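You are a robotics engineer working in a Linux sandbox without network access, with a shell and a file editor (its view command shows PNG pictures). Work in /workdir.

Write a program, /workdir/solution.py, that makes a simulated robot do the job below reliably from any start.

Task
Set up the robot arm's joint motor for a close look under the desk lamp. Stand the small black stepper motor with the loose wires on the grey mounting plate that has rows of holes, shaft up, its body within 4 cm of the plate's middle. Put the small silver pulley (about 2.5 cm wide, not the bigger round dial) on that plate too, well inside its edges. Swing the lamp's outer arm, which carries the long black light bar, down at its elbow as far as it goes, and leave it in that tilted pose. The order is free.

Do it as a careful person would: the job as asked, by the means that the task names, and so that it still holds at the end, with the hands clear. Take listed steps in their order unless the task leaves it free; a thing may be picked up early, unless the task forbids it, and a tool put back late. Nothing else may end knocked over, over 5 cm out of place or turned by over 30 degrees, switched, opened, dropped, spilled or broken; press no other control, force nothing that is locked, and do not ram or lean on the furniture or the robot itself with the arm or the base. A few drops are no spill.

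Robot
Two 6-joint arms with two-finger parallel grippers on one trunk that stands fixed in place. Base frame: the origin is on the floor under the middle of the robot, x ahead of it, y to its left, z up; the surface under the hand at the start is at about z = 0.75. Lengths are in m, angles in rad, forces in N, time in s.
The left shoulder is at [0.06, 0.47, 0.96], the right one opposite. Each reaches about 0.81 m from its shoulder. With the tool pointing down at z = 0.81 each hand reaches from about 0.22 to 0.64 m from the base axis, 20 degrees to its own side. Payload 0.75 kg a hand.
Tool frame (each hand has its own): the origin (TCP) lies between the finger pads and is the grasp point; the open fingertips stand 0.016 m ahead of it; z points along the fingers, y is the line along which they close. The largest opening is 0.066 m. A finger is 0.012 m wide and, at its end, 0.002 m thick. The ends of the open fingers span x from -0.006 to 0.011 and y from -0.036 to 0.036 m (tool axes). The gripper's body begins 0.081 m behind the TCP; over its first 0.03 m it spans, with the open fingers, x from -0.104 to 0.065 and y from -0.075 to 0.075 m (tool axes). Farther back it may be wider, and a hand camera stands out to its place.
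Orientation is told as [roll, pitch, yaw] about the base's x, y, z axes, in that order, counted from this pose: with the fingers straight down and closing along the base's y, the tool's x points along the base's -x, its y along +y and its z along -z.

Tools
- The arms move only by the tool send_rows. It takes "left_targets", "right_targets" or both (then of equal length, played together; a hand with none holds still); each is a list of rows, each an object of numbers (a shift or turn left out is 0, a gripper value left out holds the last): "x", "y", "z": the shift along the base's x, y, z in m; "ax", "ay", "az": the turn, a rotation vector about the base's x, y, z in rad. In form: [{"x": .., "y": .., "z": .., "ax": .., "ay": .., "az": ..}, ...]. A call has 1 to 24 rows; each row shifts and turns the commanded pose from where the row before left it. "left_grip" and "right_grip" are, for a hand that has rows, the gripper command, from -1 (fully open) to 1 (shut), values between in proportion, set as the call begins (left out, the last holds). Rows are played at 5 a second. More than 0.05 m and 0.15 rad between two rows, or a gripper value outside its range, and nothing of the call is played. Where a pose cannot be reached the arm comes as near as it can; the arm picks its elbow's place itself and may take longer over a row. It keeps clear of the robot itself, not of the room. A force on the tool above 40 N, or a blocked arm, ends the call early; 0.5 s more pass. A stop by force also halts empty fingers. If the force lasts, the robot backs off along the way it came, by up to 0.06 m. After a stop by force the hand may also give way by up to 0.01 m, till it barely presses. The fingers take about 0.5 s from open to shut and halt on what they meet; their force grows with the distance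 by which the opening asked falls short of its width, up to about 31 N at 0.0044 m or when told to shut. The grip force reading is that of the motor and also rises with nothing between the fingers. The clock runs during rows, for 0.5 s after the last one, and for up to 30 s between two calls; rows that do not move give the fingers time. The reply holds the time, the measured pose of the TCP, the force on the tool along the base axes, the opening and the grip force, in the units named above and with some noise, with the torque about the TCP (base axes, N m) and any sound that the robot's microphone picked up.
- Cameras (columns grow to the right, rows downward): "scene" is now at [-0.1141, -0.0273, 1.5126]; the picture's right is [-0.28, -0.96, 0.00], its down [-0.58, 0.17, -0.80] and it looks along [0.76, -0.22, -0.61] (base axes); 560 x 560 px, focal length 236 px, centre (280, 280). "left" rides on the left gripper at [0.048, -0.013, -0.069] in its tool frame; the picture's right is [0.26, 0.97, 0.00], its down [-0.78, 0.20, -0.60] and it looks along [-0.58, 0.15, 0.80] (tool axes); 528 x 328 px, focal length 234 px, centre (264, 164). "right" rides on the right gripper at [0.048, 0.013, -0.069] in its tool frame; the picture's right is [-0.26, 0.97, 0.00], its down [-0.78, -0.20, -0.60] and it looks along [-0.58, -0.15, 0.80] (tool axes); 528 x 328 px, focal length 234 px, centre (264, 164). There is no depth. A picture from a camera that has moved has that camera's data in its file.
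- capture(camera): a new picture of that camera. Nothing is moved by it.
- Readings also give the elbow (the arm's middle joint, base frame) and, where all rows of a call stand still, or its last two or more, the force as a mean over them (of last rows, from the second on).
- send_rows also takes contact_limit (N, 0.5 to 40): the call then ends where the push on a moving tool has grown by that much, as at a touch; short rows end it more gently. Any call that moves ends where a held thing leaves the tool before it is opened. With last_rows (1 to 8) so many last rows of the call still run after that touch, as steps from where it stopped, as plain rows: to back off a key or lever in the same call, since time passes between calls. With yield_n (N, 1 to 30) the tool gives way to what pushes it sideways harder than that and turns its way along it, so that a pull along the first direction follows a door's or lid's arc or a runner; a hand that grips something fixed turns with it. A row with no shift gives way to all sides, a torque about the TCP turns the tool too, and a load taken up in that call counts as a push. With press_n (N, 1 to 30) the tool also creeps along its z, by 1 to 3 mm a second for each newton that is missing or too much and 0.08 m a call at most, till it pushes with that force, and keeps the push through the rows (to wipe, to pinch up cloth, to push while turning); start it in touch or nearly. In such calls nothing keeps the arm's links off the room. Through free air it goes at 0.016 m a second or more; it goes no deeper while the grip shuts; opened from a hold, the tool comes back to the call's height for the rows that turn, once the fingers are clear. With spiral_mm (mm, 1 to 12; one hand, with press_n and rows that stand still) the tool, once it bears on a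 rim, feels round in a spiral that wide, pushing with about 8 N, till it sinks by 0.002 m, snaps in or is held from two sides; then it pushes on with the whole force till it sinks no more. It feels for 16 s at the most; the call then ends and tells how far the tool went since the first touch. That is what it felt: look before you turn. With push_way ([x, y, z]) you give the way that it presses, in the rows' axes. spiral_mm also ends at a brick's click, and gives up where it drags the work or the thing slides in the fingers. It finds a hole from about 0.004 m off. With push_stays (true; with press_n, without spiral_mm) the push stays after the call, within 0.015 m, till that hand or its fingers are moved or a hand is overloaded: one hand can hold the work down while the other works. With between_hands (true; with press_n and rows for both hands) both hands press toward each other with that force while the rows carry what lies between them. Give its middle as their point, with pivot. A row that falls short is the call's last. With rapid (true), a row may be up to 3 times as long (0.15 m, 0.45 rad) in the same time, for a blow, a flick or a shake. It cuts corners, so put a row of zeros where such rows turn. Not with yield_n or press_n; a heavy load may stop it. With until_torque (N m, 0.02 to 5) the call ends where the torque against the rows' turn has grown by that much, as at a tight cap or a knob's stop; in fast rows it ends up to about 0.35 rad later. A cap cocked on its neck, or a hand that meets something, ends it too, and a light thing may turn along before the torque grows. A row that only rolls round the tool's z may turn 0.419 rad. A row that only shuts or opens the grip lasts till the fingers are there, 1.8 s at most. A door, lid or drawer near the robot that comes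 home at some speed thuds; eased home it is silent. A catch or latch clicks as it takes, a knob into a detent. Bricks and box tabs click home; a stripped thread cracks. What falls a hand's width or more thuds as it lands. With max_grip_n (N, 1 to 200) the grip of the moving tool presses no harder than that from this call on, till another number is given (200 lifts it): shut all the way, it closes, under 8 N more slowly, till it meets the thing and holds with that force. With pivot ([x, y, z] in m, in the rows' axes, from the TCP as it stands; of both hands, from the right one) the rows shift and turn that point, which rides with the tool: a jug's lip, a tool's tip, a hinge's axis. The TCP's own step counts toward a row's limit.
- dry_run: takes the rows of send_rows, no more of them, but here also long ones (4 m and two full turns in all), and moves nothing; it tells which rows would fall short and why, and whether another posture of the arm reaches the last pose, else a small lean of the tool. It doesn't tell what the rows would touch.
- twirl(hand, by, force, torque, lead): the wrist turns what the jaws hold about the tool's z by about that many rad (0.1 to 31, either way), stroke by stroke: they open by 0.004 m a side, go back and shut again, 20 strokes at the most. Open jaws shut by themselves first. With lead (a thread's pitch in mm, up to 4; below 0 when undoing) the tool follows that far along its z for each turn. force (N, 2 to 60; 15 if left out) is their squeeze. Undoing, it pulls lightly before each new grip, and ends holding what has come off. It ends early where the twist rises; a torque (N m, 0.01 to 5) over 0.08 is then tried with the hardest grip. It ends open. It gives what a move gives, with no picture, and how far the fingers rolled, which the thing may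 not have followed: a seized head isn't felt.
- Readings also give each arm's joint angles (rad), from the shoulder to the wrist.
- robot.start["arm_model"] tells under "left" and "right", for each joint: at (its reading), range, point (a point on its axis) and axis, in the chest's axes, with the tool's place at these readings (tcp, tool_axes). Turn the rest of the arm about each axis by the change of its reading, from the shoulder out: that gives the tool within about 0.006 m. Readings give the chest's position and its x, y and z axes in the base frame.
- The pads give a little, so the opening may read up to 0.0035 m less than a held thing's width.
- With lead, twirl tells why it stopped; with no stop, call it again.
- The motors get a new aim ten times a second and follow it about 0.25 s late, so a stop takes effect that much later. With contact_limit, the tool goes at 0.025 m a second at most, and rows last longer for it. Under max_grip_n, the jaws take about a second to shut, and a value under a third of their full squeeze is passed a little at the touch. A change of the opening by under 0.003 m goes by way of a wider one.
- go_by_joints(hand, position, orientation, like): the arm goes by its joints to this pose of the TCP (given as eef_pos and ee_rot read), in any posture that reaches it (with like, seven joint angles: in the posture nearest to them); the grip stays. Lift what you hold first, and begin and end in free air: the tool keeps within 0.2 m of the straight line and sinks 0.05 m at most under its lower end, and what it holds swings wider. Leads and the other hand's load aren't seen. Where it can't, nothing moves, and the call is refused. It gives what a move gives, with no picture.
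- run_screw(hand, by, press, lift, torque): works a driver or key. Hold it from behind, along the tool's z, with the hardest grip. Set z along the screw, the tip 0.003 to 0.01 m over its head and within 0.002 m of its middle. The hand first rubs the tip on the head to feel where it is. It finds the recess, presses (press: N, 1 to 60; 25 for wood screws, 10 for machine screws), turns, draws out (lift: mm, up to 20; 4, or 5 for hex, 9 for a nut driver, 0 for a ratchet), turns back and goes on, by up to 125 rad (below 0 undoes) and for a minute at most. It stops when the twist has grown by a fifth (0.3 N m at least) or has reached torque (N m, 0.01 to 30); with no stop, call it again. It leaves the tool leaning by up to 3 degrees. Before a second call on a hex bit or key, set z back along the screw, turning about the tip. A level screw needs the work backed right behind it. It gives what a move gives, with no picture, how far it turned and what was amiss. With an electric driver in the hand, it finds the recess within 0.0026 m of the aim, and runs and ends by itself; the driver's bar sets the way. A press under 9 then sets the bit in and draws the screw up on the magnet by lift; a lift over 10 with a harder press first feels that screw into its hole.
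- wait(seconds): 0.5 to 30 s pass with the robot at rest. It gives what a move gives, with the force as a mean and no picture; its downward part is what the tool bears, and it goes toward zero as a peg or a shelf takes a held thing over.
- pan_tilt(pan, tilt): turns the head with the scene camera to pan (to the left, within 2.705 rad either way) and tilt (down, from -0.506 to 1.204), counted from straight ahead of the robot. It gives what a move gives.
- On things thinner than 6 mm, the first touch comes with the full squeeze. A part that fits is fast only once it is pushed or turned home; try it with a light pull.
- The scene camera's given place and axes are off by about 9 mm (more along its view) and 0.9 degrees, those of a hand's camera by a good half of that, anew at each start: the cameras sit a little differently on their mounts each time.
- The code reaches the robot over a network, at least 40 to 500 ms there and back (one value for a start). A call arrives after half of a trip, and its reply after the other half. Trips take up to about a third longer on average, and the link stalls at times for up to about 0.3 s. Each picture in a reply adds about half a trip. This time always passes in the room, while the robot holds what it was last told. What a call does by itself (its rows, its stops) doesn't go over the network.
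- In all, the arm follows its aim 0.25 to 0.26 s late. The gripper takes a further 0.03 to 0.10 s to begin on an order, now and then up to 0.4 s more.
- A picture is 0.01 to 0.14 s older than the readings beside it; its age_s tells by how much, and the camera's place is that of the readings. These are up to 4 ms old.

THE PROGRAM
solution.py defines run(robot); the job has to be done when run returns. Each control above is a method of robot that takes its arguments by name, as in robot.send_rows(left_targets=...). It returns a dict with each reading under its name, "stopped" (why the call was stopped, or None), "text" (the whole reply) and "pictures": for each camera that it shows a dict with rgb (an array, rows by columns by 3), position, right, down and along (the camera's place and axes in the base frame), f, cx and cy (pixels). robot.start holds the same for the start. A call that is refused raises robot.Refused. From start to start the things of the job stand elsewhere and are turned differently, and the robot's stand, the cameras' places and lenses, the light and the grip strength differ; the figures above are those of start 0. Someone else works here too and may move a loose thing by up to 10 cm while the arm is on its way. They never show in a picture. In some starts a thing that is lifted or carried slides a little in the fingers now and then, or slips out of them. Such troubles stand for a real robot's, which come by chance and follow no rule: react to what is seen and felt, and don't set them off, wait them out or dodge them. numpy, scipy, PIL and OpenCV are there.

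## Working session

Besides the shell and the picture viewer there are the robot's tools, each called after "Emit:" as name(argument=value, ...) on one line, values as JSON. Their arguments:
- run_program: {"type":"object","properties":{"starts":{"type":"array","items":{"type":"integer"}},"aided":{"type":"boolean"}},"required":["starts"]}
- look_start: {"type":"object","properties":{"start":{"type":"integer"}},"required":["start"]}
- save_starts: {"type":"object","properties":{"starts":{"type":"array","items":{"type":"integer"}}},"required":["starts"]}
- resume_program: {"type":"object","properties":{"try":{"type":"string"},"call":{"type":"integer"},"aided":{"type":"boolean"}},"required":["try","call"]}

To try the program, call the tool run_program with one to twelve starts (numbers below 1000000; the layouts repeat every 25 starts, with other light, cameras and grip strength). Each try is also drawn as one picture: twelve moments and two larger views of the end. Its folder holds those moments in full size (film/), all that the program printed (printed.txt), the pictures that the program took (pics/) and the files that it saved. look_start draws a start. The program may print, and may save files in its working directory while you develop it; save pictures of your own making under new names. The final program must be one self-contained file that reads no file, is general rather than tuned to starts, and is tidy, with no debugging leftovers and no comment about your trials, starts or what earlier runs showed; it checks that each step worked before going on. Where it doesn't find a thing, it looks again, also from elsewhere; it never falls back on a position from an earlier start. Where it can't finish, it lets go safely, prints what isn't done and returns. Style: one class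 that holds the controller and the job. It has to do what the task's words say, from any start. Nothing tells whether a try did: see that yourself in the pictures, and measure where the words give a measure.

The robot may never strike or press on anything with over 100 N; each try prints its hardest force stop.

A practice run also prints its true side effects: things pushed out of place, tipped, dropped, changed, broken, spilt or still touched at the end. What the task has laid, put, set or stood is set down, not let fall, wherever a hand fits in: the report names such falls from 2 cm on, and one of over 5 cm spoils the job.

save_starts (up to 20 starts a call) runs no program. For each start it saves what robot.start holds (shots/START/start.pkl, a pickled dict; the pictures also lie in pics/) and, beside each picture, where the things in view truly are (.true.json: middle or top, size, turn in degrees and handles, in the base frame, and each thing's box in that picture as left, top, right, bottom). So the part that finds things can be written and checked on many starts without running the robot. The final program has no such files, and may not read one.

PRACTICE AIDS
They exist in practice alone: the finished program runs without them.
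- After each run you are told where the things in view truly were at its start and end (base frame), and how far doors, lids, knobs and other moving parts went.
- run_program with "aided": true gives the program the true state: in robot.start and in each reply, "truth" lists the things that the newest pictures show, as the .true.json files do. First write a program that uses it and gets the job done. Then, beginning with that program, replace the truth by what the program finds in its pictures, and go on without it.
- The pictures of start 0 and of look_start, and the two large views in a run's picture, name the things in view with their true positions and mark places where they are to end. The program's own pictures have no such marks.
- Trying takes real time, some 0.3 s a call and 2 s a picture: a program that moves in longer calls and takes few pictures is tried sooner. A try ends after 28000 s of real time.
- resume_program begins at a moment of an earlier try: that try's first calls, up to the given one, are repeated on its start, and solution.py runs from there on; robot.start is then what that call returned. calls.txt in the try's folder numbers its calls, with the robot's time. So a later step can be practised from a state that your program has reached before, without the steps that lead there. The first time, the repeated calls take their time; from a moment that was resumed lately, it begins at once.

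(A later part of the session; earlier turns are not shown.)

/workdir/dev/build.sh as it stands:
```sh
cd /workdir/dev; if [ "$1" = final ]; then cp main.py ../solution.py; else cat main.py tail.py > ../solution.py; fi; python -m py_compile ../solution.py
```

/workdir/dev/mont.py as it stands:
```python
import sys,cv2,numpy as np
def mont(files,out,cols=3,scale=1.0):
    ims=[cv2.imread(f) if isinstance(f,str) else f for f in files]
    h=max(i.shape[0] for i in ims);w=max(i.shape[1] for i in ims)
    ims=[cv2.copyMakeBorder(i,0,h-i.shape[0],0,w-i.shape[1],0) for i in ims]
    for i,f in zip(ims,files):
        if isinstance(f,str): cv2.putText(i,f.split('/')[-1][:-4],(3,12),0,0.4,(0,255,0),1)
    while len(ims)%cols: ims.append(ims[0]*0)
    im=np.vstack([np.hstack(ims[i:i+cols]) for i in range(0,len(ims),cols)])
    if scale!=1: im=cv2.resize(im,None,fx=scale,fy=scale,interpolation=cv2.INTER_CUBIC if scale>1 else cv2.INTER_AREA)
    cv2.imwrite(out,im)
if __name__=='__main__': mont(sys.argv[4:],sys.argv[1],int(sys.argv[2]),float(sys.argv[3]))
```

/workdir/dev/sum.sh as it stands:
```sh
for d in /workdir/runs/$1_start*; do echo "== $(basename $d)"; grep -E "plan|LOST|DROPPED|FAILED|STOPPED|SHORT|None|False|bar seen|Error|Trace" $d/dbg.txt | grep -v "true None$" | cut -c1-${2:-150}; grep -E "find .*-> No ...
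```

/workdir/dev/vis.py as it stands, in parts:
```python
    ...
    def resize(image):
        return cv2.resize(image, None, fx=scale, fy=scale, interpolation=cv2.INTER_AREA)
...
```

```bash
cd /workdir; cut -c1-170 runs/016_start5/dbg.txt | tail -80; ls runs/016_start5/pics | tail -30
```

```text
   4.3 move l [270, 500, 980] h0.00 t0.00 e[0, -2, 7] F[0.6, -0.8, 6.0] o0.0658 
   6.4 move r [270, -500, 980] h0.00 t0.00 e[0, 1, 4] F[-0.1, 0.6, 6.6] o0.066 
   6.4   spots pulley [[342, -189, 750], [412, -624, 750], [771, 493, 750]] plate [626, -110, 766, -4]
   6.4   spots motor [[322, 70, 750], [340, -185, 750], [746, 67, 750]] plate [626, -110, 766, -4]
   6.4 find_fixtures bar [537, -298, 1252, -5, 0, 0] mounts [[-5, -4, -7, 7, -3, -8], [-1, 1, -2, 3, 4, -4]] [[0.538, -0.229, 1.251]]
  12.0 move r [319, -212, 900] h0.78 t0.00 e[1, 2, -1] F[-9.4, -9.3, 0.4] o0.066 
  12.0   find pulley near [342, -189, 750] -> [350, -182, 747, -44, -1, -18] sup 0.81 true ([345, -177, 750], 0)
  12.0 plan pulley right [350, -182, 747] h0.78 t0.30 -> [604, -193, 766] h0.47 t0.30 held 0.015 dry 0 
  14.5 grip ('right', 0.052) 0.052
  15.8 move r [317, -214, 843] h0.78 t0.30 e[1, -3, 0] F[8.7, 11.1, -6.5] o0.052 
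  15.8   find pulley near [350, -182, 747] -> [346, -175, 745, 35, -2, -24] sup 0.82 true ([345, -177, 750], 0)
  18.2 move r [330, -191, 801] h0.78 t0.30 e[-2, 1, 0] F[-6.6, -8.5, 6.4] o0.052 
  18.2   find pulley near [346, -175, 745] -> [346, -174, 746, 58, -8, -32] sup 0.82 true ([345, -177, 750], 0)
  19.8 move r [337, -183, 787] h0.78 t0.30 e[2, -1, 1] F[-7.8, -7.1, 6.1] o0.052 
  19.8   find pulley near [346, -174, 746] -> [346, -174, 746, 3, -9, -26] sup 0.85 true ([345, -177, 750], 0)
  21.2 move r [341, -179, 777] h0.78 t0.30 e[0, -1, 1] F[-6.5, -7.7, 7.3] o0.052 
  21.2   find pulley near [346, -174, 746] -> [346, -174, 746, 4, -10, -22] sup 0.85 true ([345, -177, 750], 0)
  22.7 move r [344, -176, 771] h0.78 t0.30 e[0, 1, 0] F[-5.4, -7.6, 6.2] o0.052 
  22.7   find pulley near [346, -174, 746] -> [346, -174, 746, 18, -13, -20] sup 0.85 true ([345, -177, 750], 0)
  22.7 approach miss [0, -1, -1]
  24.7 grip ('right', 0.0) 0.0236
  26.2 move r [345, -174, 805] h0.79 t0.30 e[-1, -3, 1] F[-0.6, -0.7, -11.1] o0.0236 
  26.2   find pulley near [344, -177, 781] -> [348, -177, 780, 19, -32, -31] sup 0.89 true ([345, -180, 786], 1)
  29.8 move r [516, -186, 805] h0.57 t0.30 e[-4, -2, -6] F[-14.0, -8.6, 1.7] o0.0236 
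  29.8   find pulley near [516, -189, 774] -> [515, -189, 776, 42, -42, -10] sup 0.73 true ([513, -191, 779], 0)
  29.8 carry foot [5, -2, 24]
  31.9 grip ('right', 0.052) 0.0517
  31.9 RELEASED -0.006133820625496754 ([509, -192, 745], 90)
  33.4 grip ('right', 0.052) 0.0517
  35.3 move r [478, -211, 870] h0.57 t0.29 e[-1, 0, -1] F[14.2, 9.4, -6.0] o0.0517 
  36.8 move r [486, -206, 900] h0.55 t0.00 e[0, -1, 3] F[-15.6, -10.6, -0.6] o0.0517 
  36.8   find pulley near [514, -189, 750] -> None sup 0.37 true ([509, -192, 745], 90)
  40.6 move r [270, -500, 980] h0.00 t0.00 e[1, 3, 5] F[12.0, -0.4, 1.4] o0.0517 
  40.6   spots pulley [[412, -624, 750], [771, 493, 750], [369, -624, 750]] plate [626, -110, 766, -4]
  43.1 move r [382, -611, 900] h-0.41 t0.00 e[0, -2, -3] F[-10.6, 5.4, 1.4] o0.0517 
  43.1   find pulley near [412, -624, 750] -> None sup 0.61 true ([509, -192, 745], 90)
  45.8 move r [373, -635, 930] h0.29 t0.00 e[1, -2, 2] F[1.2, 0.2, -9.3] o0.0517 
  45.8   find pulley near [412, -624, 750] -> None sup 0.6 true ([509, -192, 745], 90)
  49.4 move r [394, -588, 930] h-1.11 t0.00 e[0, 3, -1] F[6.8, -3.1, -0.7] o0.0517 
  49.4   find pulley near [412, -624, 750] -> None sup 0.61 true ([509, -192, 745], 90)
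  52.8 move r [270, -500, 980] h0.00 t0.00 e[-1, -2, 2] F[11.9, -3.0, 0.5] o0.0517 
  56.3 move l [702, 491, 885] h0.03 t0.30 e[-3, 2, -8] F[-29.2, -0.7, -0.5] o0.0658 
  56.3   find pulley near [771, 493, 750] -> None sup 0.33 true ([509, -192, 745], 90)
  59.1 move l [692, 423, 897] h0.73 t0.45 e[3, -2, 0] F[-30.3, 6.4, -2.2] o0.0658 
  59.1   find pulley near [771, 493, 750] -> None sup 0.33 true ([509, -192, 745], 90)
  62.9 move l [688, 559, 897] h-0.67 t0.45 e[-1, 2, 1] F[-28.7, -8.1, -2.3] o0.0658 
  62.9   find pulley near [771, 493, 750] -> None sup 0.41 true ([509, -192, 745], 90)
  67.0 move l [270, 500, 980] h0.00 t0.00 e[4, -2, 9] F[11.5, 2.8, 1.6] o0.0658 
  68.9 move r [340, -610, 900] h-0.46 t0.00 e[4, -2, 0] F[-10.0, 5.4, 0.4] o0.0517 
  68.9   find pulley near [369, -624, 750] -> None sup 0.57 true ([509, -192, 745], 90)
  71.7 move r [330, -633, 930] h0.24 t0.00 e[-1, 0, 1] F[1.9, -0.7, -9.8] o0.0517 
  71.7   find pulley near [369, -624, 750] -> None sup 0.54 true ([509, -192, 745], 90)
  75.2 move r [353, -587, 930] h-1.16 t0.00 e[4, 2, 1] F[-3.1, 0.1, 5.7] o0.0517 
  75.2   find pulley near [369, -624, 750] -> None sup 0.55 true ([509, -192, 745], 90)
  79.4 move r [486, -206, 900] h0.55 t0.00 e[-5, 1, -7] F[-16.7, -10.6, -1.9] o0.0517 
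  79.4   find pulley near [514, -189, 750] -> None sup 0.39 true ([509, -192, 745], 90)
  82.0 move r [501, -227, 930] h1.25 t0.00 e[0, 0, -4] F[1.7, 1.7, -8.8] o0.0517 
  82.0   find pulley near [514, -189, 750] -> None sup 0.37 true ([509, -192, 745], 90)
  85.5 move r [474, -183, 930] h-0.15 t0.00 e[-2, 2, 4] F[-4.9, -4.2, -7.3] o0.0517 
  85.5   find pulley near [514, -189, 750] -> None sup 0.43 true ([509, -192, 745], 90)
  89.3 move r [270, -500, 980] h0.00 t0.00 e[-1, -1, 6] F[12.6, -1.3, 1.1] o0.0517 
  90.7   spots pulley [[415, -624, 750], [777, 499, 750], [792, 542, 750]] plate [626, -110, 766, -4]
  93.2 move r [385, -611, 900] h-0.41 t0.00 e[4, -2, -3] F[-10.5, 4.5, 0.6] o0.0517 
  93.2   find pulley near [415, -624, 750] -> None sup 0.63 true ([509, -192, 745], 90)
  95.8 move r [376, -636, 930] h0.29 t0.00 e[-1, 0, 2] F[2.6, -1.1, -9.6] o0.0517 
  95.8   find pulley near [415, -624, 750] -> None sup 0.59 true ([509, -192, 745], 90)
  99.2 move r [397, -588, 930] h-1.11 t0.00 e[1, 2, 0] F[-10.6, 2.6, -3.5] o0.0517 
  99.2   find pulley near [415, -624, 750] -> None sup 0.61 true ([509, -192, 745], 90)
 102.5 move r [270, -500, 980] h0.00 t0.00 e[-4, 0, 0] F[12.3, -0.6, 1.2] o0.0517 
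 106.0 move l [691, 496, 873] h0.04 t0.45 e[0, 3, -11] F[-22.5, -0.6, -0.2] o0.0658 
 106.0   find pulley near [777, 499, 750] -> None sup 0.33 true ([509, -192, 745], 90)
 108.6 move l [699, 428, 897] h0.74 t0.45 e[1, -4, 1] F[-27.7, 5.1, -1.6] o0.0658 
 108.6   find pulley near [777, 499, 750] -> None sup 0.41 true ([509, -192, 745], 90)
 112.4 move l [693, 564, 897] h-0.66 t0.45 e[-1, 3, -1] F[-29.1, -9.3, -1.7] o0.0658 
 112.4   find pulley near [777, 499, 750] -> [779, 456, 748, -40, 1, 0] sup 0.43 true ([509, -192, 745], 90)
058_left.json
058_left.png
061_left.json
061_left.png
066_right.json
066_right.png
069_right.json
069_right.png
073_right.json
073_right.png
077_right.json
077_right.png
080_right.json
080_right.png
084_right.json
084_right.png
088_scene.json
088_scene.png
091_right.json
091_right.png
094_right.json
094_right.png
098_right.json
098_right.png
103_left.json
103_left.png
107_left.json
107_left.png
110_left.json
110_left.png
```

View /workdir/runs/016_start5/film.png

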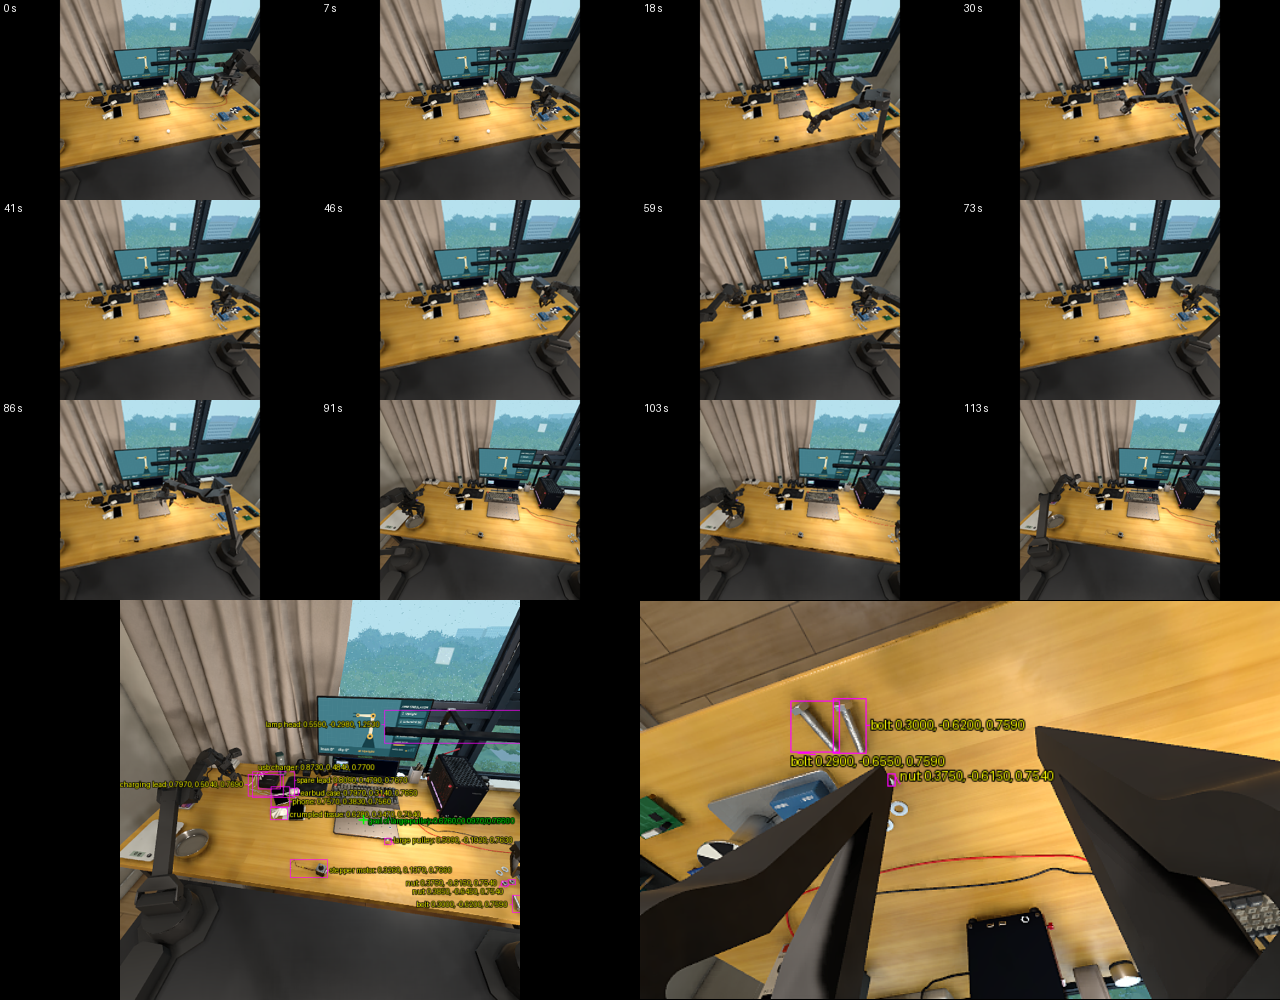

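```bash
cd /workdir; ls runs/016_start5/pics | grep png | tr '\n' ' '; cat dev/util.py; cat dev/lg.py
```

```text
000_left.png 000_right.png 000_scene.png 004_scene.png 008_right.png 012_right.png 015_right.png 017_right.png 019_right.png 021_right.png 025_right.png 027_right.png 030_right.png 036_right.png 039_scene.png 042_right.png 046_right.png 049_right.png 054_left.png 058_left.png 061_left.png 066_right.png 069_right.png 073_right.png 077_right.png 080_right.png 084_right.png 088_scene.png 091_right.png 094_right.png 098_right.png 103_left.png 107_left.png 110_left.png import cv2,numpy as np,pickle,json,sys
from mont import mont
np.set_printoptions(suppress=True,linewidth=200)
def start(s): return pickle.load(open(f'/workdir/shots/{s}/start.pkl','rb'))
def true(s): return {t['name']:t for t in json.load(open(f'/workdir/shots/{s}/pics/000_scene.true.json'))['things']}
def crop(im,x,y,w=150,h=130,k=5,g=0.7,tick=20):
    if isinstance(im,str): im=cv2.imread(im)
    im=im[y:y+h,x:x+w]
    im=(255*(im/255.)**g).astype(np.uint8)
    im=cv2.resize(im,None,fx=k,fy=k,interpolation=cv2.INTER_CUBIC)
    if tick:
        for a in range((x//tick+1)*tick,x+w,tick): cv2.putText(im,str(a),(int((a-x+.5)*k)-2,12),0,.4,(0,0,255),1); cv2.line(im,(int((a-x+.5)*k),14),(int((a-x+.5)*k),24),(0,0,255))
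        for a in range((y//tick+1)*tick,y+h,tick): cv2.putText(im,str(a),(12,int((a-y+.5)*k)+4),0,.4,(0,0,255),1); cv2.line(im,(0,int((a-y+.5)*k)),(10,int((a-y+.5)*k)),(0,0,255))
    return im
from util import *
import main as M
from types import SimpleNamespace as NS
def load(run):
    out=[]
    for e in pickle.load(open(f'/workdir/runs/{run}/log.pkl','rb')):
        v=e['view']; lab=cv2.GaussianBlur(cv2.cvtColor(v['rgb'].astype(np.float32)/255,cv2.COLOR_RGB2Lab),(0,0),0.7)
        e['view']=NS(**{**v,'lab':lab,'free':v['free'].astype(np.float32)}); out.append(e)
    return out
def draw(view,parts,state,im=None,k=1,colour=(0,255,0),g=1):
    if im is None:
        im=cv2.resize((255*(view.rgb[...,::-1]/255.)**g).astype(np.uint8),None,fx=k,fy=k,interpolation=cv2.INTER_CUBIC)
    if state is None: return im
    p,n=M.outline(view,parts,state,3.0); px=M.project(view,M.place(p,state))
    for x,y in px[M.sample(view.free,px[None])[0]>.99]:
        cv2.circle(im,(int(round(((x+.5)*k-.5)*8)),int(round(((y+.5)*k-.5)*8))),6,colour,-1,cv2.LINE_AA,3)
    return im
```

```bash
cd /workdir/dev; cat mont.py; python -c "
from util import *
p='/workdir/runs/016_start5/pics/'
ims=[cv2.imread(p+n+'_right.png') for n in ('030','036','080','084')]
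a=np.vstack([np.hstack(ims[:2]),np.hstack(ims[2:])])
cv2.imwrite('/workdir/v/a.png',cv2.resize(a,None,fx=1.4,fy=1.4,interpolation=cv2.INTER_CUBIC))
"
```

```text
import sys,cv2,numpy as np
def mont(files,out,cols=3,scale=1.0):
    ims=[cv2.imread(f) if isinstance(f,str) else f for f in files]
    h=max(i.shape[0] for i in ims);w=max(i.shape[1] for i in ims)
    ims=[cv2.copyMakeBorder(i,0,h-i.shape[0],0,w-i.shape[1],0) for i in ims]
    for i,f in zip(ims,files):
        if isinstance(f,str): cv2.putText(i,f.split('/')[-1][:-4],(3,12),0,0.4,(0,255,0),1)
    while len(ims)%cols: ims.append(ims[0]*0)
    im=np.vstack([np.hstack(ims[i:i+cols]) for i in range(0,len(ims),cols)])
    if scale!=1: im=cv2.resize(im,None,fx=scale,fy=scale,interpolation=cv2.INTER_CUBIC if scale>1 else cv2.INTER_AREA)
    cv2.imwrite(out,im)
if __name__=='__main__': mont(sys.argv[4:],sys.argv[1],int(sys.argv[2]),float(sys.argv[3]))
```

View /workdir/v/a.png

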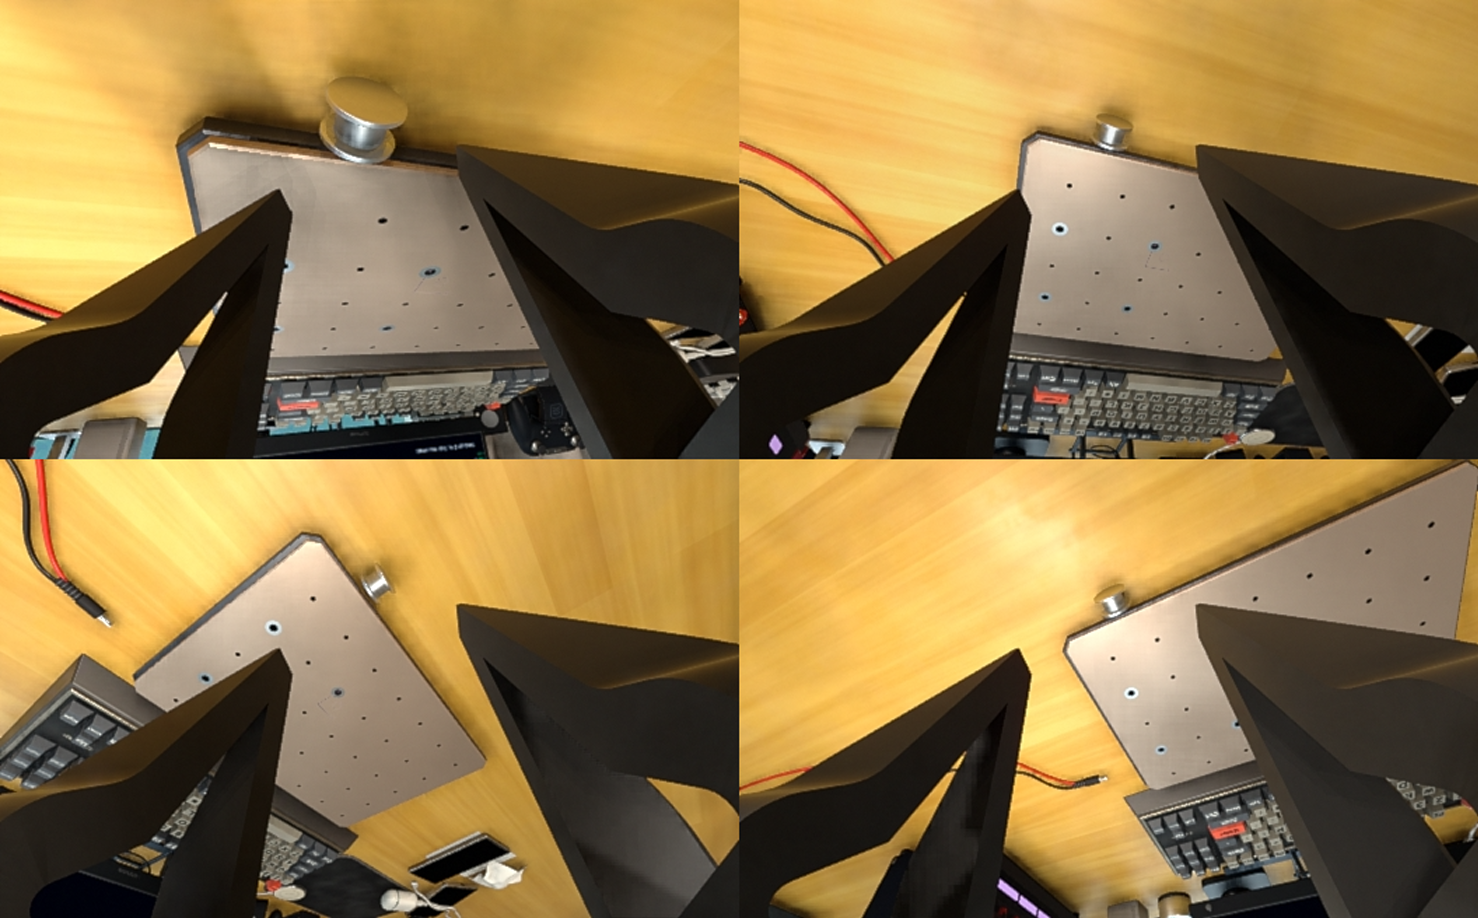

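```bash
cd /workdir; sh dev/build.sh; echo ok
```

```text
ok
```

Emit:
run_program(starts=[16,20,17,8,22,24], aided=true)

```text
start 16: the program ran to its end; ended at 182 s after 145 calls; force stops 0; side effects: none; picture: runs/017_start16/film.png
truly, at the start (base frame, m): stepper motor middle [0.378, 0.142, 0.766], turned -36.0 degrees; mounting plate top [0.576, -0.097, 0.766], turned -90.0 degrees; large pulley middle [0.286, -0.281, 0.757], turned -159.0 degrees; lamp head middle [0.509, -0.298, 1.253], turned to -25.0 degrees (shut -25.0, open 25.0); nut middle [0.325, -0.615, 0.754], turned -90.0 degrees; bolt middle [0.25, -0.62, 0.759], turned -10.0 degrees; steel parts dish middle [0.31, 0.66, 0.771], turned -90.0 degrees; washer middle [0.37, -0.62, 0.751], turned -90.0 degrees; upper door latch middle [0.679, -0.465, 0.934], turned to 0.0 degrees (shut 0.0, open 90.0); nut middle [0.335, -0.645, 0.754], turned -70.0 degrees; bolt middle [0.24, -0.655, 0.759], turned 7.0 degrees
truly, at the end (base frame, m): stepper motor middle [0.616, -0.058, 0.782], turned 35.0 degrees; mounting plate top [0.576, -0.097, 0.766], turned -90.0 degrees; large pulley middle [0.539, -0.162, 0.773], turned -165.0 degrees; lamp head middle [0.583, -0.298, 1.104], turned to 25.0 degrees (shut -25.0, open 25.0); bolt middle [0.25, -0.62, 0.759], turned -10.0 degrees; nut middle [0.325, -0.615, 0.754], turned -90.0 degrees; bolt middle [0.24, -0.655, 0.759], turned 7.0 degrees; washer middle [0.37, -0.62, 0.751], turned -90.0 degrees; nut middle [0.335, -0.645, 0.754], turned -70.0 degrees; steel parts dish middle [0.31, 0.66, 0.771], turned -90.0 degrees; run switch middle [0.317, -0.711, 0.794], turned to -22.0 degrees (shut -22.0, open 22.0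); washer middle [0.39, -0.65, 0.751], turned -90.0 degrees; motor test jig middle [0.335, -0.76, 0.78], turned -90.0 degrees; test disc middle [0.335, -0.8, 0.822], turned to -0.0 degrees (shut 0.0, open 360.0); supply lead middle [0.52, -0.631, 0.753]; supply lead middle [0.562, -0.616, 0.753]
truly, parts that move: lamp head turns from -25 (shut) to 25 (open) degrees: -25 at the start, -25 to 25 on the way, 25 at the end; upper door latch turns from 0 (shut) to 90 (open) degrees: 0 at the start, 0 to 0 on the way, 0 at the end; kitchen scale tare button slides from 0 (shut) to 2 (open) mm: -0 at the start, -0 to -0 on the way, -0 at the end; motor shaft turns from 0 (shut) to 360 (open) degrees: 0 at the start, 0 to 0 on the way, 0 at the end; test disc turns from 0 (shut) to 360 (open) degrees: -0 at the start, -0 to -0 on the way, -0 at the end; lower door latch turns from 0 (shut) to 90 (open) degrees: -0 at the start, -0 to -0 on the way, -0 at the end; right arrow key slides from 0 (shut) to 4 (open) mm: -0 at the start, -0 to -0 on the way, -0 at the end; down arrow key slides from 0 (shut) to 4 (open) mm: -0 at the start, -0 to -0 on the way, -0 at the end
Done.

start 20: the program ran to its end; ended at 198 s after 145 calls; force stops 0; side effects: none; picture: runs/017_start20/film.png
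truly, at the start (base frame, m): stepper motor middle [0.427, 0.212, 0.766], turned 26.0 degrees; mounting plate top [0.626, -0.097, 0.766], turned -90.0 degrees; large pulley middle [0.466, -0.165, 0.757], turned -20.0 degrees; lamp head middle [0.559, -0.298, 1.253], turned to -25.0 degrees (shut -25.0, open 25.0); bolt middle [0.3, -0.62, 0.759], turned -10.0 degrees; nut middle [0.375, -0.615, 0.754], turned -90.0 degrees; bolt middle [0.29, -0.655, 0.759], turned 7.0 degrees; steel parts dish middle [0.36, 0.66, 0.771], turned -90.0 degrees; nut middle [0.385, -0.645, 0.754], turned -70.0 degrees; washer middle [0.42, -0.62, 0.751], turned -90.0 degrees
truly, at the end (base frame, m): stepper motor middle [0.664, -0.047, 0.782], turned 37.0 degrees; mounting plate top [0.626, -0.097, 0.766], turned -90.0 degrees; large pulley middle [0.613, -0.175, 0.773], turned -36.0 degrees; lamp head middle [0.633, -0.298, 1.104], turned to 25.0 degrees (shut -25.0, open 25.0); bolt middle [0.3, -0.62, 0.759], turned -10.0 degrees; bolt middle [0.29, -0.655, 0.759], turned 7.0 degrees; nut middle [0.375, -0.615, 0.754], turned -90.0 degrees; nut middle [0.385, -0.645, 0.754], turned -70.0 degrees; washer middle [0.42, -0.62, 0.751], turned -90.0 degrees; steel parts dish middle [0.36, 0.66, 0.771], turned -90.0 degrees; washer middle [0.44, -0.65, 0.751], turned -90.0 degrees; motor test jig middle [0.385, -0.76, 0.78], turned -90.0 degrees; test disc middle [0.385, -0.8, 0.822], turned to -0.0 degrees (shut 0.0, open 360.0); supply lead middle [0.57, -0.631, 0.753]; supply lead middle [0.612, -0.616, 0.753]; kitchen scale middle [0.37, 0.86, 0.759], turned -90.0 degrees
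truly, parts that move: lamp head turns from -25 (shut) to 25 (open) degrees: -25 at the start, -25 to 25 on the way, 25 at the end; kitchen scale tare button slides from 0 (shut) to 2 (open) mm: -0 at the start, -0 to -0 on the way, -0 at the end; motor shaft turns from 0 (shut) to 360 (open) degrees: 0 at the start, 0 to 0 on the way, -0 at the end; test disc turns from 0 (shut) to 360 (open) degrees: -0 at the start, -0 to -0 on the way, -0 at the end; space key slides from 0 (shut) to 4 (open) mm: -0 at the start, -0 to -0 on the way, -0 at the end; letter n key slides from 0 (shut) to 4 (open) mm: -0 at the start, -0 to -0 on the way, -0 at the end; letter j key slides from 0 (shut) to 4 (open) mm: -0 at the start, -0 to -0 on the way, -0 at the end; upper door latch turns from 0 (shut) to 90 (open) degrees: 0 at the start, 0 to 0 on the way, 0 at the end
Done.

start 17: the program ran to its end; ended at 378 s after 205 calls; force stops 0; side effects: none; picture: runs/017_start17/film.png
truly, at the start (base frame, m): stepper motor middle [0.415, 0.042, 0.766], turned 153.0 degrees; mounting plate top [0.626, -0.197, 0.766], turned -90.0 degrees; large pulley middle [0.404, -0.308, 0.757], turned -134.0 degrees; lamp head middle [0.559, -0.398, 1.253], turned to -25.0 degrees (shut -25.0, open 25.0); steel parts dish middle [0.36, 0.56, 0.771], turned -90.0 degrees
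truly, at the end (base frame, m): stepper motor middle [0.663, -0.174, 0.782], turned 26.0 degrees; mounting plate top [0.626, -0.197, 0.766], turned -90.0 degrees; large pulley middle [0.618, -0.285, 0.773], turned -138.0 degrees; lamp head middle [0.635, -0.398, 1.107], turned to 25.0 degrees (shut -25.0, open 25.0); steel parts dish middle [0.36, 0.56, 0.771], turned -90.0 degrees; kitchen scale tare button middle [0.284, 0.705, 0.769], slid to -0.0 (shut 0.0, open 0.002); bolt middle [0.3, -0.72, 0.759], turned -10.0 degrees; bolt middle [0.29, -0.755, 0.759], turned 7.0 degrees; kitchen scale middle [0.37, 0.76, 0.759], turned -90.0 degrees; run switch middle [0.367, -0.811, 0.794], turned to -22.0 degrees (shut -22.0, open 22.0); motor test jig middle [0.385, -0.86, 0.78], turned -90.0 degrees; supply lead middle [0.57, -0.731, 0.753]; test disc middle [0.385, -0.9, 0.822], turned to -0.0 degrees (shut 0.0, open 360.0)
truly, parts that move: lamp head turns from -25 (shut) to 25 (open) degrees: -25 at the start, -25 to 25 on the way, 25 at the end; kitchen scale tare button slides from 0 (shut) to 2 (open) mm: -0 at the start, -0 to -0 on the way, -0 at the end; run switch turns from -22 (shut) to 22 (open) degrees: -22 at the start, -22 to -22 on the way, -22 at the end; motor shaft turns from 0 (shut) to 360 (open) degrees: 0 at the start, -0.5 to 7.4 on the way, 7.4 at the end; left arrow key slides from 0 (shut) to 4 (open) mm: -0 at the start, -0 to -0 on the way, -0 at the end; down arrow key slides from 0 (shut) to 4 (open) mm: -0 at the start, -0 to -0 on the way, -0 at the end; right ctrl key slides from 0 (shut) to 4 (open) mm: -0 at the start, -0 to -0 on the way, -0 at the end; right arrow key slides from 0 (shut) to 4 (open) mm: -0 at the start, -0 to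 -0 on the way, -0 at the end
Done.

start 8: the program ran to its end; ended at 273 s after 192 calls; force stops 0; side effects: none; picture: runs/017_start8/film.png
truly, at the start (base frame, m): stepper motor middle [0.325, 0.075, 0.766], turned -66.0 degrees; mounting plate top [0.626, -0.097, 0.766], turned -90.0 degrees; large pulley middle [0.481, -0.268, 0.757], turned -134.0 degrees; lamp head middle [0.559, -0.298, 1.253], turned to -25.0 degrees (shut -25.0, open 25.0); bolt middle [0.3, -0.62, 0.759], turned -10.0 degrees; nut middle [0.375, -0.615, 0.754], turned -90.0 degrees; bolt middle [0.29, -0.655, 0.759], turned 7.0 degrees; steel parts dish middle [0.36, 0.66, 0.771], turned -90.0 degrees; nut middle [0.385, -0.645, 0.754], turned -70.0 degrees
truly, at the end (base frame, m): stepper motor middle [0.665, -0.054, 0.782], turned 36.0 degrees; mounting plate top [0.626, -0.097, 0.766], turned -90.0 degrees; large pulley middle [0.598, -0.152, 0.773], turned -126.0 degrees; lamp head middle [0.633, -0.298, 1.104], turned to 25.0 degrees (shut -25.0, open 25.0); bolt middle [0.3, -0.62, 0.759], turned -10.0 degrees; bolt middle [0.29, -0.655, 0.759], turned 7.0 degrees; nut middle [0.375, -0.615, 0.754], turned -90.0 degrees; nut middle [0.385, -0.645, 0.754], turned -70.0 degrees; run switch middle [0.367, -0.711, 0.794], turned to -22.0 degrees (shut -22.0, open 22.0); washer middle [0.42, -0.62, 0.751], turned -90.0 degrees; washer middle [0.44, -0.65, 0.751], turned -90.0 degrees; motor test jig middle [0.385, -0.76, 0.78], turned -90.0 degrees; test disc middle [0.385, -0.8, 0.822], turned to -0.0 degrees (shut 0.0, open 360.0); supply lead middle [0.57, -0.631, 0.753]; supply lead middle [0.612, -0.616, 0.753]
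truly, parts that move: lamp head turns from -25 (shut) to 25 (open) degrees: -25 at the start, -25 to 25 on the way, 25 at the end; kitchen scale tare button slides from 0 (shut) to 2 (open) mm: -0 at the start, -0 to -0 on the way, -0 at the end; test disc turns from 0 (shut) to 360 (open) degrees: -0 at the start, -0 to -0 on the way, -0 at the end; right shift key slides from 0 (shut) to 4 (open) mm: -0 at the start, -0 to -0 on the way, -0 at the end; enter key slides from 0 (shut) to 4 (open) mm: -0 at the start, -0 to -0 on the way, -0 at the end; space key slides from 0 (shut) to 4 (open) mm: -0 at the start, -0 to -0 on the way, -0 at the end; page up key slides from 0 (shut) to 4 (open) mm: -0 at the start, -0 to -0 on the way, -0 at the end; right arrow key slides from 0 (shut) to 4 (open) mm: -0 at the start, -0 to -0 on the way, -0 at the end
Done.

start 22: the program ran to its end; ended at 213 s after 165 calls; force stops 0; side effects: none; picture: runs/017_start22/film.png
truly, at the start (base frame, m): stepper motor middle [0.427, 0.219, 0.766], turned 56.0 degrees; mounting plate top [0.626, -0.097, 0.766], turned -90.0 degrees; large pulley middle [0.433, -0.204, 0.757], turned 177.0 degrees; lamp head middle [0.559, -0.298, 1.253], turned to -25.0 degrees (shut -25.0, open 25.0); bolt middle [0.3, -0.62, 0.759], turned -10.0 degrees; nut middle [0.375, -0.615, 0.754], turned -90.0 degrees; bolt middle [0.29, -0.655, 0.759], turned 7.0 degrees; steel parts dish middle [0.36, 0.66, 0.771], turned -90.0 degrees; nut middle [0.385, -0.645, 0.754], turned -70.0 degrees; washer middle [0.42, -0.62, 0.751], turned -90.0 degrees
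truly, at the end (base frame, m): stepper motor middle [0.65, -0.048, 0.782], turned 36.0 degrees; mounting plate top [0.626, -0.097, 0.766], turned -90.0 degrees; large pulley middle [0.608, -0.172, 0.773], turned -172.0 degrees; lamp head middle [0.633, -0.298, 1.104], turned to 25.0 degrees (shut -25.0, open 25.0); bolt middle [0.3, -0.62, 0.759], turned -10.0 degrees; bolt middle [0.29, -0.655, 0.759], turned 7.0 degrees; nut middle [0.375, -0.615, 0.754], turned -90.0 degrees; washer middle [0.42, -0.62, 0.751], turned -90.0 degrees; steel parts dish middle [0.36, 0.66, 0.771], turned -90.0 degrees; washer middle [0.44, -0.65, 0.751], turned -90.0 degrees; motor test jig middle [0.385, -0.76, 0.78], turned -90.0 degrees; test disc middle [0.385, -0.8, 0.822], turned to -0.0 degrees (shut 0.0, open 360.0); supply lead middle [0.57, -0.631, 0.753]; supply lead middle [0.612, -0.616, 0.753]; kitchen scale middle [0.37, 0.86, 0.759], turned -90.0 degrees; crumpled tissue middle [0.628, 0.347, 0.764]
truly, parts that move: lamp head turns from -25 (shut) to 25 (open) degrees: -25 at the start, -25 to 25 on the way, 25 at the end; kitchen scale tare button slides from 0 (shut) to 2 (open) mm: -0 at the start, -0 to -0 on the way, -0 at the end; motor shaft turns from 0 (shut) to 360 (open) degrees: 0 at the start, 0 to 0 on the way, 0 at the end; test disc turns from 0 (shut) to 360 (open) degrees: -0 at the start, -0 to -0 on the way, -0 at the end; right alt key slides from 0 (shut) to 4 (open) mm: -0 at the start, -0 to -0 on the way, -0 at the end; upper door latch turns from 0 (shut) to 90 (open) degrees: 0 at the start, 0 to 0 on the way, 0 at the end; space key slides from 0 (shut) to 4 (open) mm: -0 at the start, -0 to -0 on the way, -0 at the end; letter m key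 slides from 0 (shut) to 4 (open) mm: -0 at the start, -0 to -0 on the way, -0 at the end
Done.

start 24: the program ran to its end; ended at 191 s after 145 calls; force stops 0; side effects: none; picture: runs/017_start24/film.png
truly, at the start (base frame, m): stepper motor middle [0.324, 0.057, 0.766], turned -6.0 degrees; mounting plate top [0.626, -0.097, 0.766], turned -90.0 degrees; large pulley middle [0.405, -0.29, 0.757], turned -142.0 degrees; lamp head middle [0.559, -0.298, 1.253], turned to -25.0 degrees (shut -25.0, open 25.0); bolt middle [0.3, -0.62, 0.759], turned -10.0 degrees; nut middle [0.375, -0.615, 0.754], turned -90.0 degrees; steel parts dish middle [0.36, 0.66, 0.771], turned -90.0 degrees; bolt middle [0.29, -0.655, 0.759], turned 7.0 degrees; nut middle [0.385, -0.645, 0.754], turned -70.0 degrees
truly, at the end (base frame, m): stepper motor middle [0.662, -0.05, 0.782], turned 37.0 degrees; mounting plate top [0.626, -0.097, 0.766], turned -90.0 degrees; large pulley middle [0.596, -0.19, 0.773], turned -137.0 degrees; lamp head middle [0.633, -0.298, 1.104], turned to 25.0 degrees (shut -25.0, open 25.0); bolt middle [0.3, -0.62, 0.759], turned -10.0 degrees; bolt middle [0.29, -0.655, 0.759], turned 7.0 degrees; nut middle [0.375, -0.615, 0.754], turned -90.0 degrees; nut middle [0.385, -0.645, 0.754], turned -70.0 degrees; run switch middle [0.367, -0.711, 0.794], turned to -22.0 degrees (shut -22.0, open 22.0); steel parts dish middle [0.36, 0.66, 0.771], turned -90.0 degrees; washer middle [0.42, -0.62, 0.751], turned -90.0 degrees; washer middle [0.44, -0.65, 0.751], turned -90.0 degrees; motor test jig middle [0.385, -0.76, 0.78], turned -90.0 degrees; test disc middle [0.385, -0.8, 0.822], turned to -0.0 degrees (shut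 0.0, open 360.0); supply lead middle [0.57, -0.631, 0.753]; supply lead middle [0.612, -0.616, 0.753]
truly, parts that move: lamp head turns from -25 (shut) to 25 (open) degrees: -25 at the start, -25 to 25 on the way, 25 at the end; kitchen scale tare button slides from 0 (shut) to 2 (open) mm: -0 at the start, -0 to -0 on the way, -0 at the end; test disc turns from 0 (shut) to 360 (open) degrees: -0 at the start, -0 to -0 on the way, -0 at the end; upper door latch turns from 0 (shut) to 90 (open) degrees: 0 at the start, 0 to 0 on the way, 0 at the end; right arrow key slides from 0 (shut) to 4 (open) mm: -0 at the start, -0 to -0 on the way, -0 at the end; down arrow key slides from 0 (shut) to 4 (open) mm: -0 at the start, -0 to -0 on the way, -0 at the end; left arrow key slides from 0 (shut) to 4 (open) mm: -0 at the start, -0 to -0 on the way, -0 at the end; right ctrl key slides from 0 (shut) to 4 (open) mm: -0 at the start, -0 to -0 on the way, -0 at the end
Done.
```

```bash
cd /workdir; sh dev/sum.sh 017 170
```

```text
== 017_start16
  10.0 plan pulley right [293, -280, 746] h0.76 t0.20 -> [540, -161, 766] h0.57 t0.20 held 0.015 dry 0 
  47.0 plan motor left [333, 161, 746] h-0.56 t0.00 -> [392, 40, 750] h0.99 t0.00 held 0.017 dry 0 
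  98.7 plan motor right [402, 34, 745] h1.01 t0.45 -> [579, -95, 766] h0.68 t0.45 held 0.017 dry 0 
 181.1   bar seen at 69.0
== 017_start17
  12.5 plan pulley right [402, -321, 745] h0.39 t0.30 -> [617, -287, 766] h0.32 t0.30 held 0.015 dry 0 
  81.7 plan motor left [475, 16, 740] h-0.45 t0.15 -> [410, 40, 750] h-2.17 t0.15 held 0.017 dry 0 
 149.1 plan motor right [423, 40, 744] h0.96 t0.45 -> [619, -208, 766] h0.49 t0.45 held 0.017 dry 0 
 172.3   find motor near [416, 36, 771] -> None sup 0.3 true ([412, 39, 750], 53.0, 2)
 172.3   find motor near [416, 36, 761] -> None sup 0.36 true ([412, 39, 750], 53.0, 2)
 172.3 carry DROPPED
 203.6 plan motor right [424, 41, 743] h0.84 t0.45 -> [619, -208, 766] h0.49 t0.45 held 0.017 dry 0 
 226.4   find motor near [418, 39, 772] -> None sup 0.28 true ([413, 44, 750], 51.0, 2)
 226.4   find motor near [418, 39, 762] -> None sup 0.38 true ([413, 44, 750], 51.0, 2)
 226.4 carry DROPPED
 257.5 plan motor right [425, 47, 743] h0.72 t0.45 -> [619, -208, 766] h0.49 t0.45 held 0.017 dry 0 
 375.4   bar seen at 69.0
== 017_start20
  11.2 plan pulley right [470, -153, 748] h0.78 t0.30 -> [618, -168, 766] h0.50 t0.30 held 0.015 dry 0 
  47.4 plan motor left [392, 187, 744] h0.39 t0.00 -> [410, 40, 750] h0.97 t0.00 held 0.017 dry 0 
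 104.5 plan motor right [416, 44, 741] h0.98 t0.50 -> [628, -85, 766] h0.65 t0.50 held 0.017 dry 0 
 197.4   bar seen at 69.0
== 017_start22
  11.3 plan pulley right [430, -203, 747] h0.77 t0.30 -> [611, -176, 766] h0.49 t0.30 held 0.015 dry 0 
  16.9   find pulley near [436, -204, 745] -> None sup 0.03 true ([444, -261, 750], 0)
  16.9 approach LOST
  20.3 plan pulley right [440, -260, 747] h0.38 t0.30 -> [611, -176, 766] h0.49 t0.30 held 0.015 dry 0 
  58.3 plan motor left [413, 172, 744] h-2.18 t0.00 -> [410, 40, 750] h-2.17 t0.00 held 0.017 dry 0 
 109.9 plan motor right [417, 45, 744] h0.98 t0.45 -> [619, -93, 766] h0.64 t0.45 held 0.017 dry 0 
 212.4   bar seen at 69.0
== 017_start24
  10.5 plan pulley right [408, -287, 747] h0.38 t0.30 -> [608, -188, 766] h0.48 t0.30 held 0.015 dry 0 
  45.4 plan motor left [271, 46, 746] h-0.14 t0.00 -> [410, 40, 750] h0.97 t0.00 held 0.017 dry 0 
  98.2 plan motor right [413, 35, 745] h0.97 t0.45 -> [629, -93, 766] h0.64 t0.45 held 0.017 dry 0 
 190.2   bar seen at 69.0
== 017_start8
  12.2 plan pulley right [480, -264, 749] h0.39 t0.30 -> [601, -149, 766] h0.54 t0.30 held 0.015 dry 0 
  54.4 plan motor left [291, 107, 748] h-1.17 t0.00 -> [410, 40, 750] h0.97 t0.00 held 0.017 dry 0 
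  80.7 carry DROPPED
  92.1 plan motor left [357, 67, 748] h-0.79 t0.00 -> [410, 40, 750] h0.97 t0.00 held 0.017 dry 0 
 111.3   find motor near [356, 75, 779] -> None sup 0.39 true ([358, 75, 750], -46.0, 0)
 111.3   find motor near [356, 75, 769] -> None sup 0.48 true ([358, 75, 750], -46.0, 0)
 111.3 carry DROPPED
 123.4 plan motor left [363, 65, 748] h-0.81 t0.00 -> [410, 40, 750] h0.97 t0.00 held 0.017 dry 0 
 177.0 plan motor right [413, 32, 746] h0.97 t0.45 -> [628, -96, 766] h0.63 t0.45 held 0.017 dry 0 
 271.4   bar seen at 69.0
```

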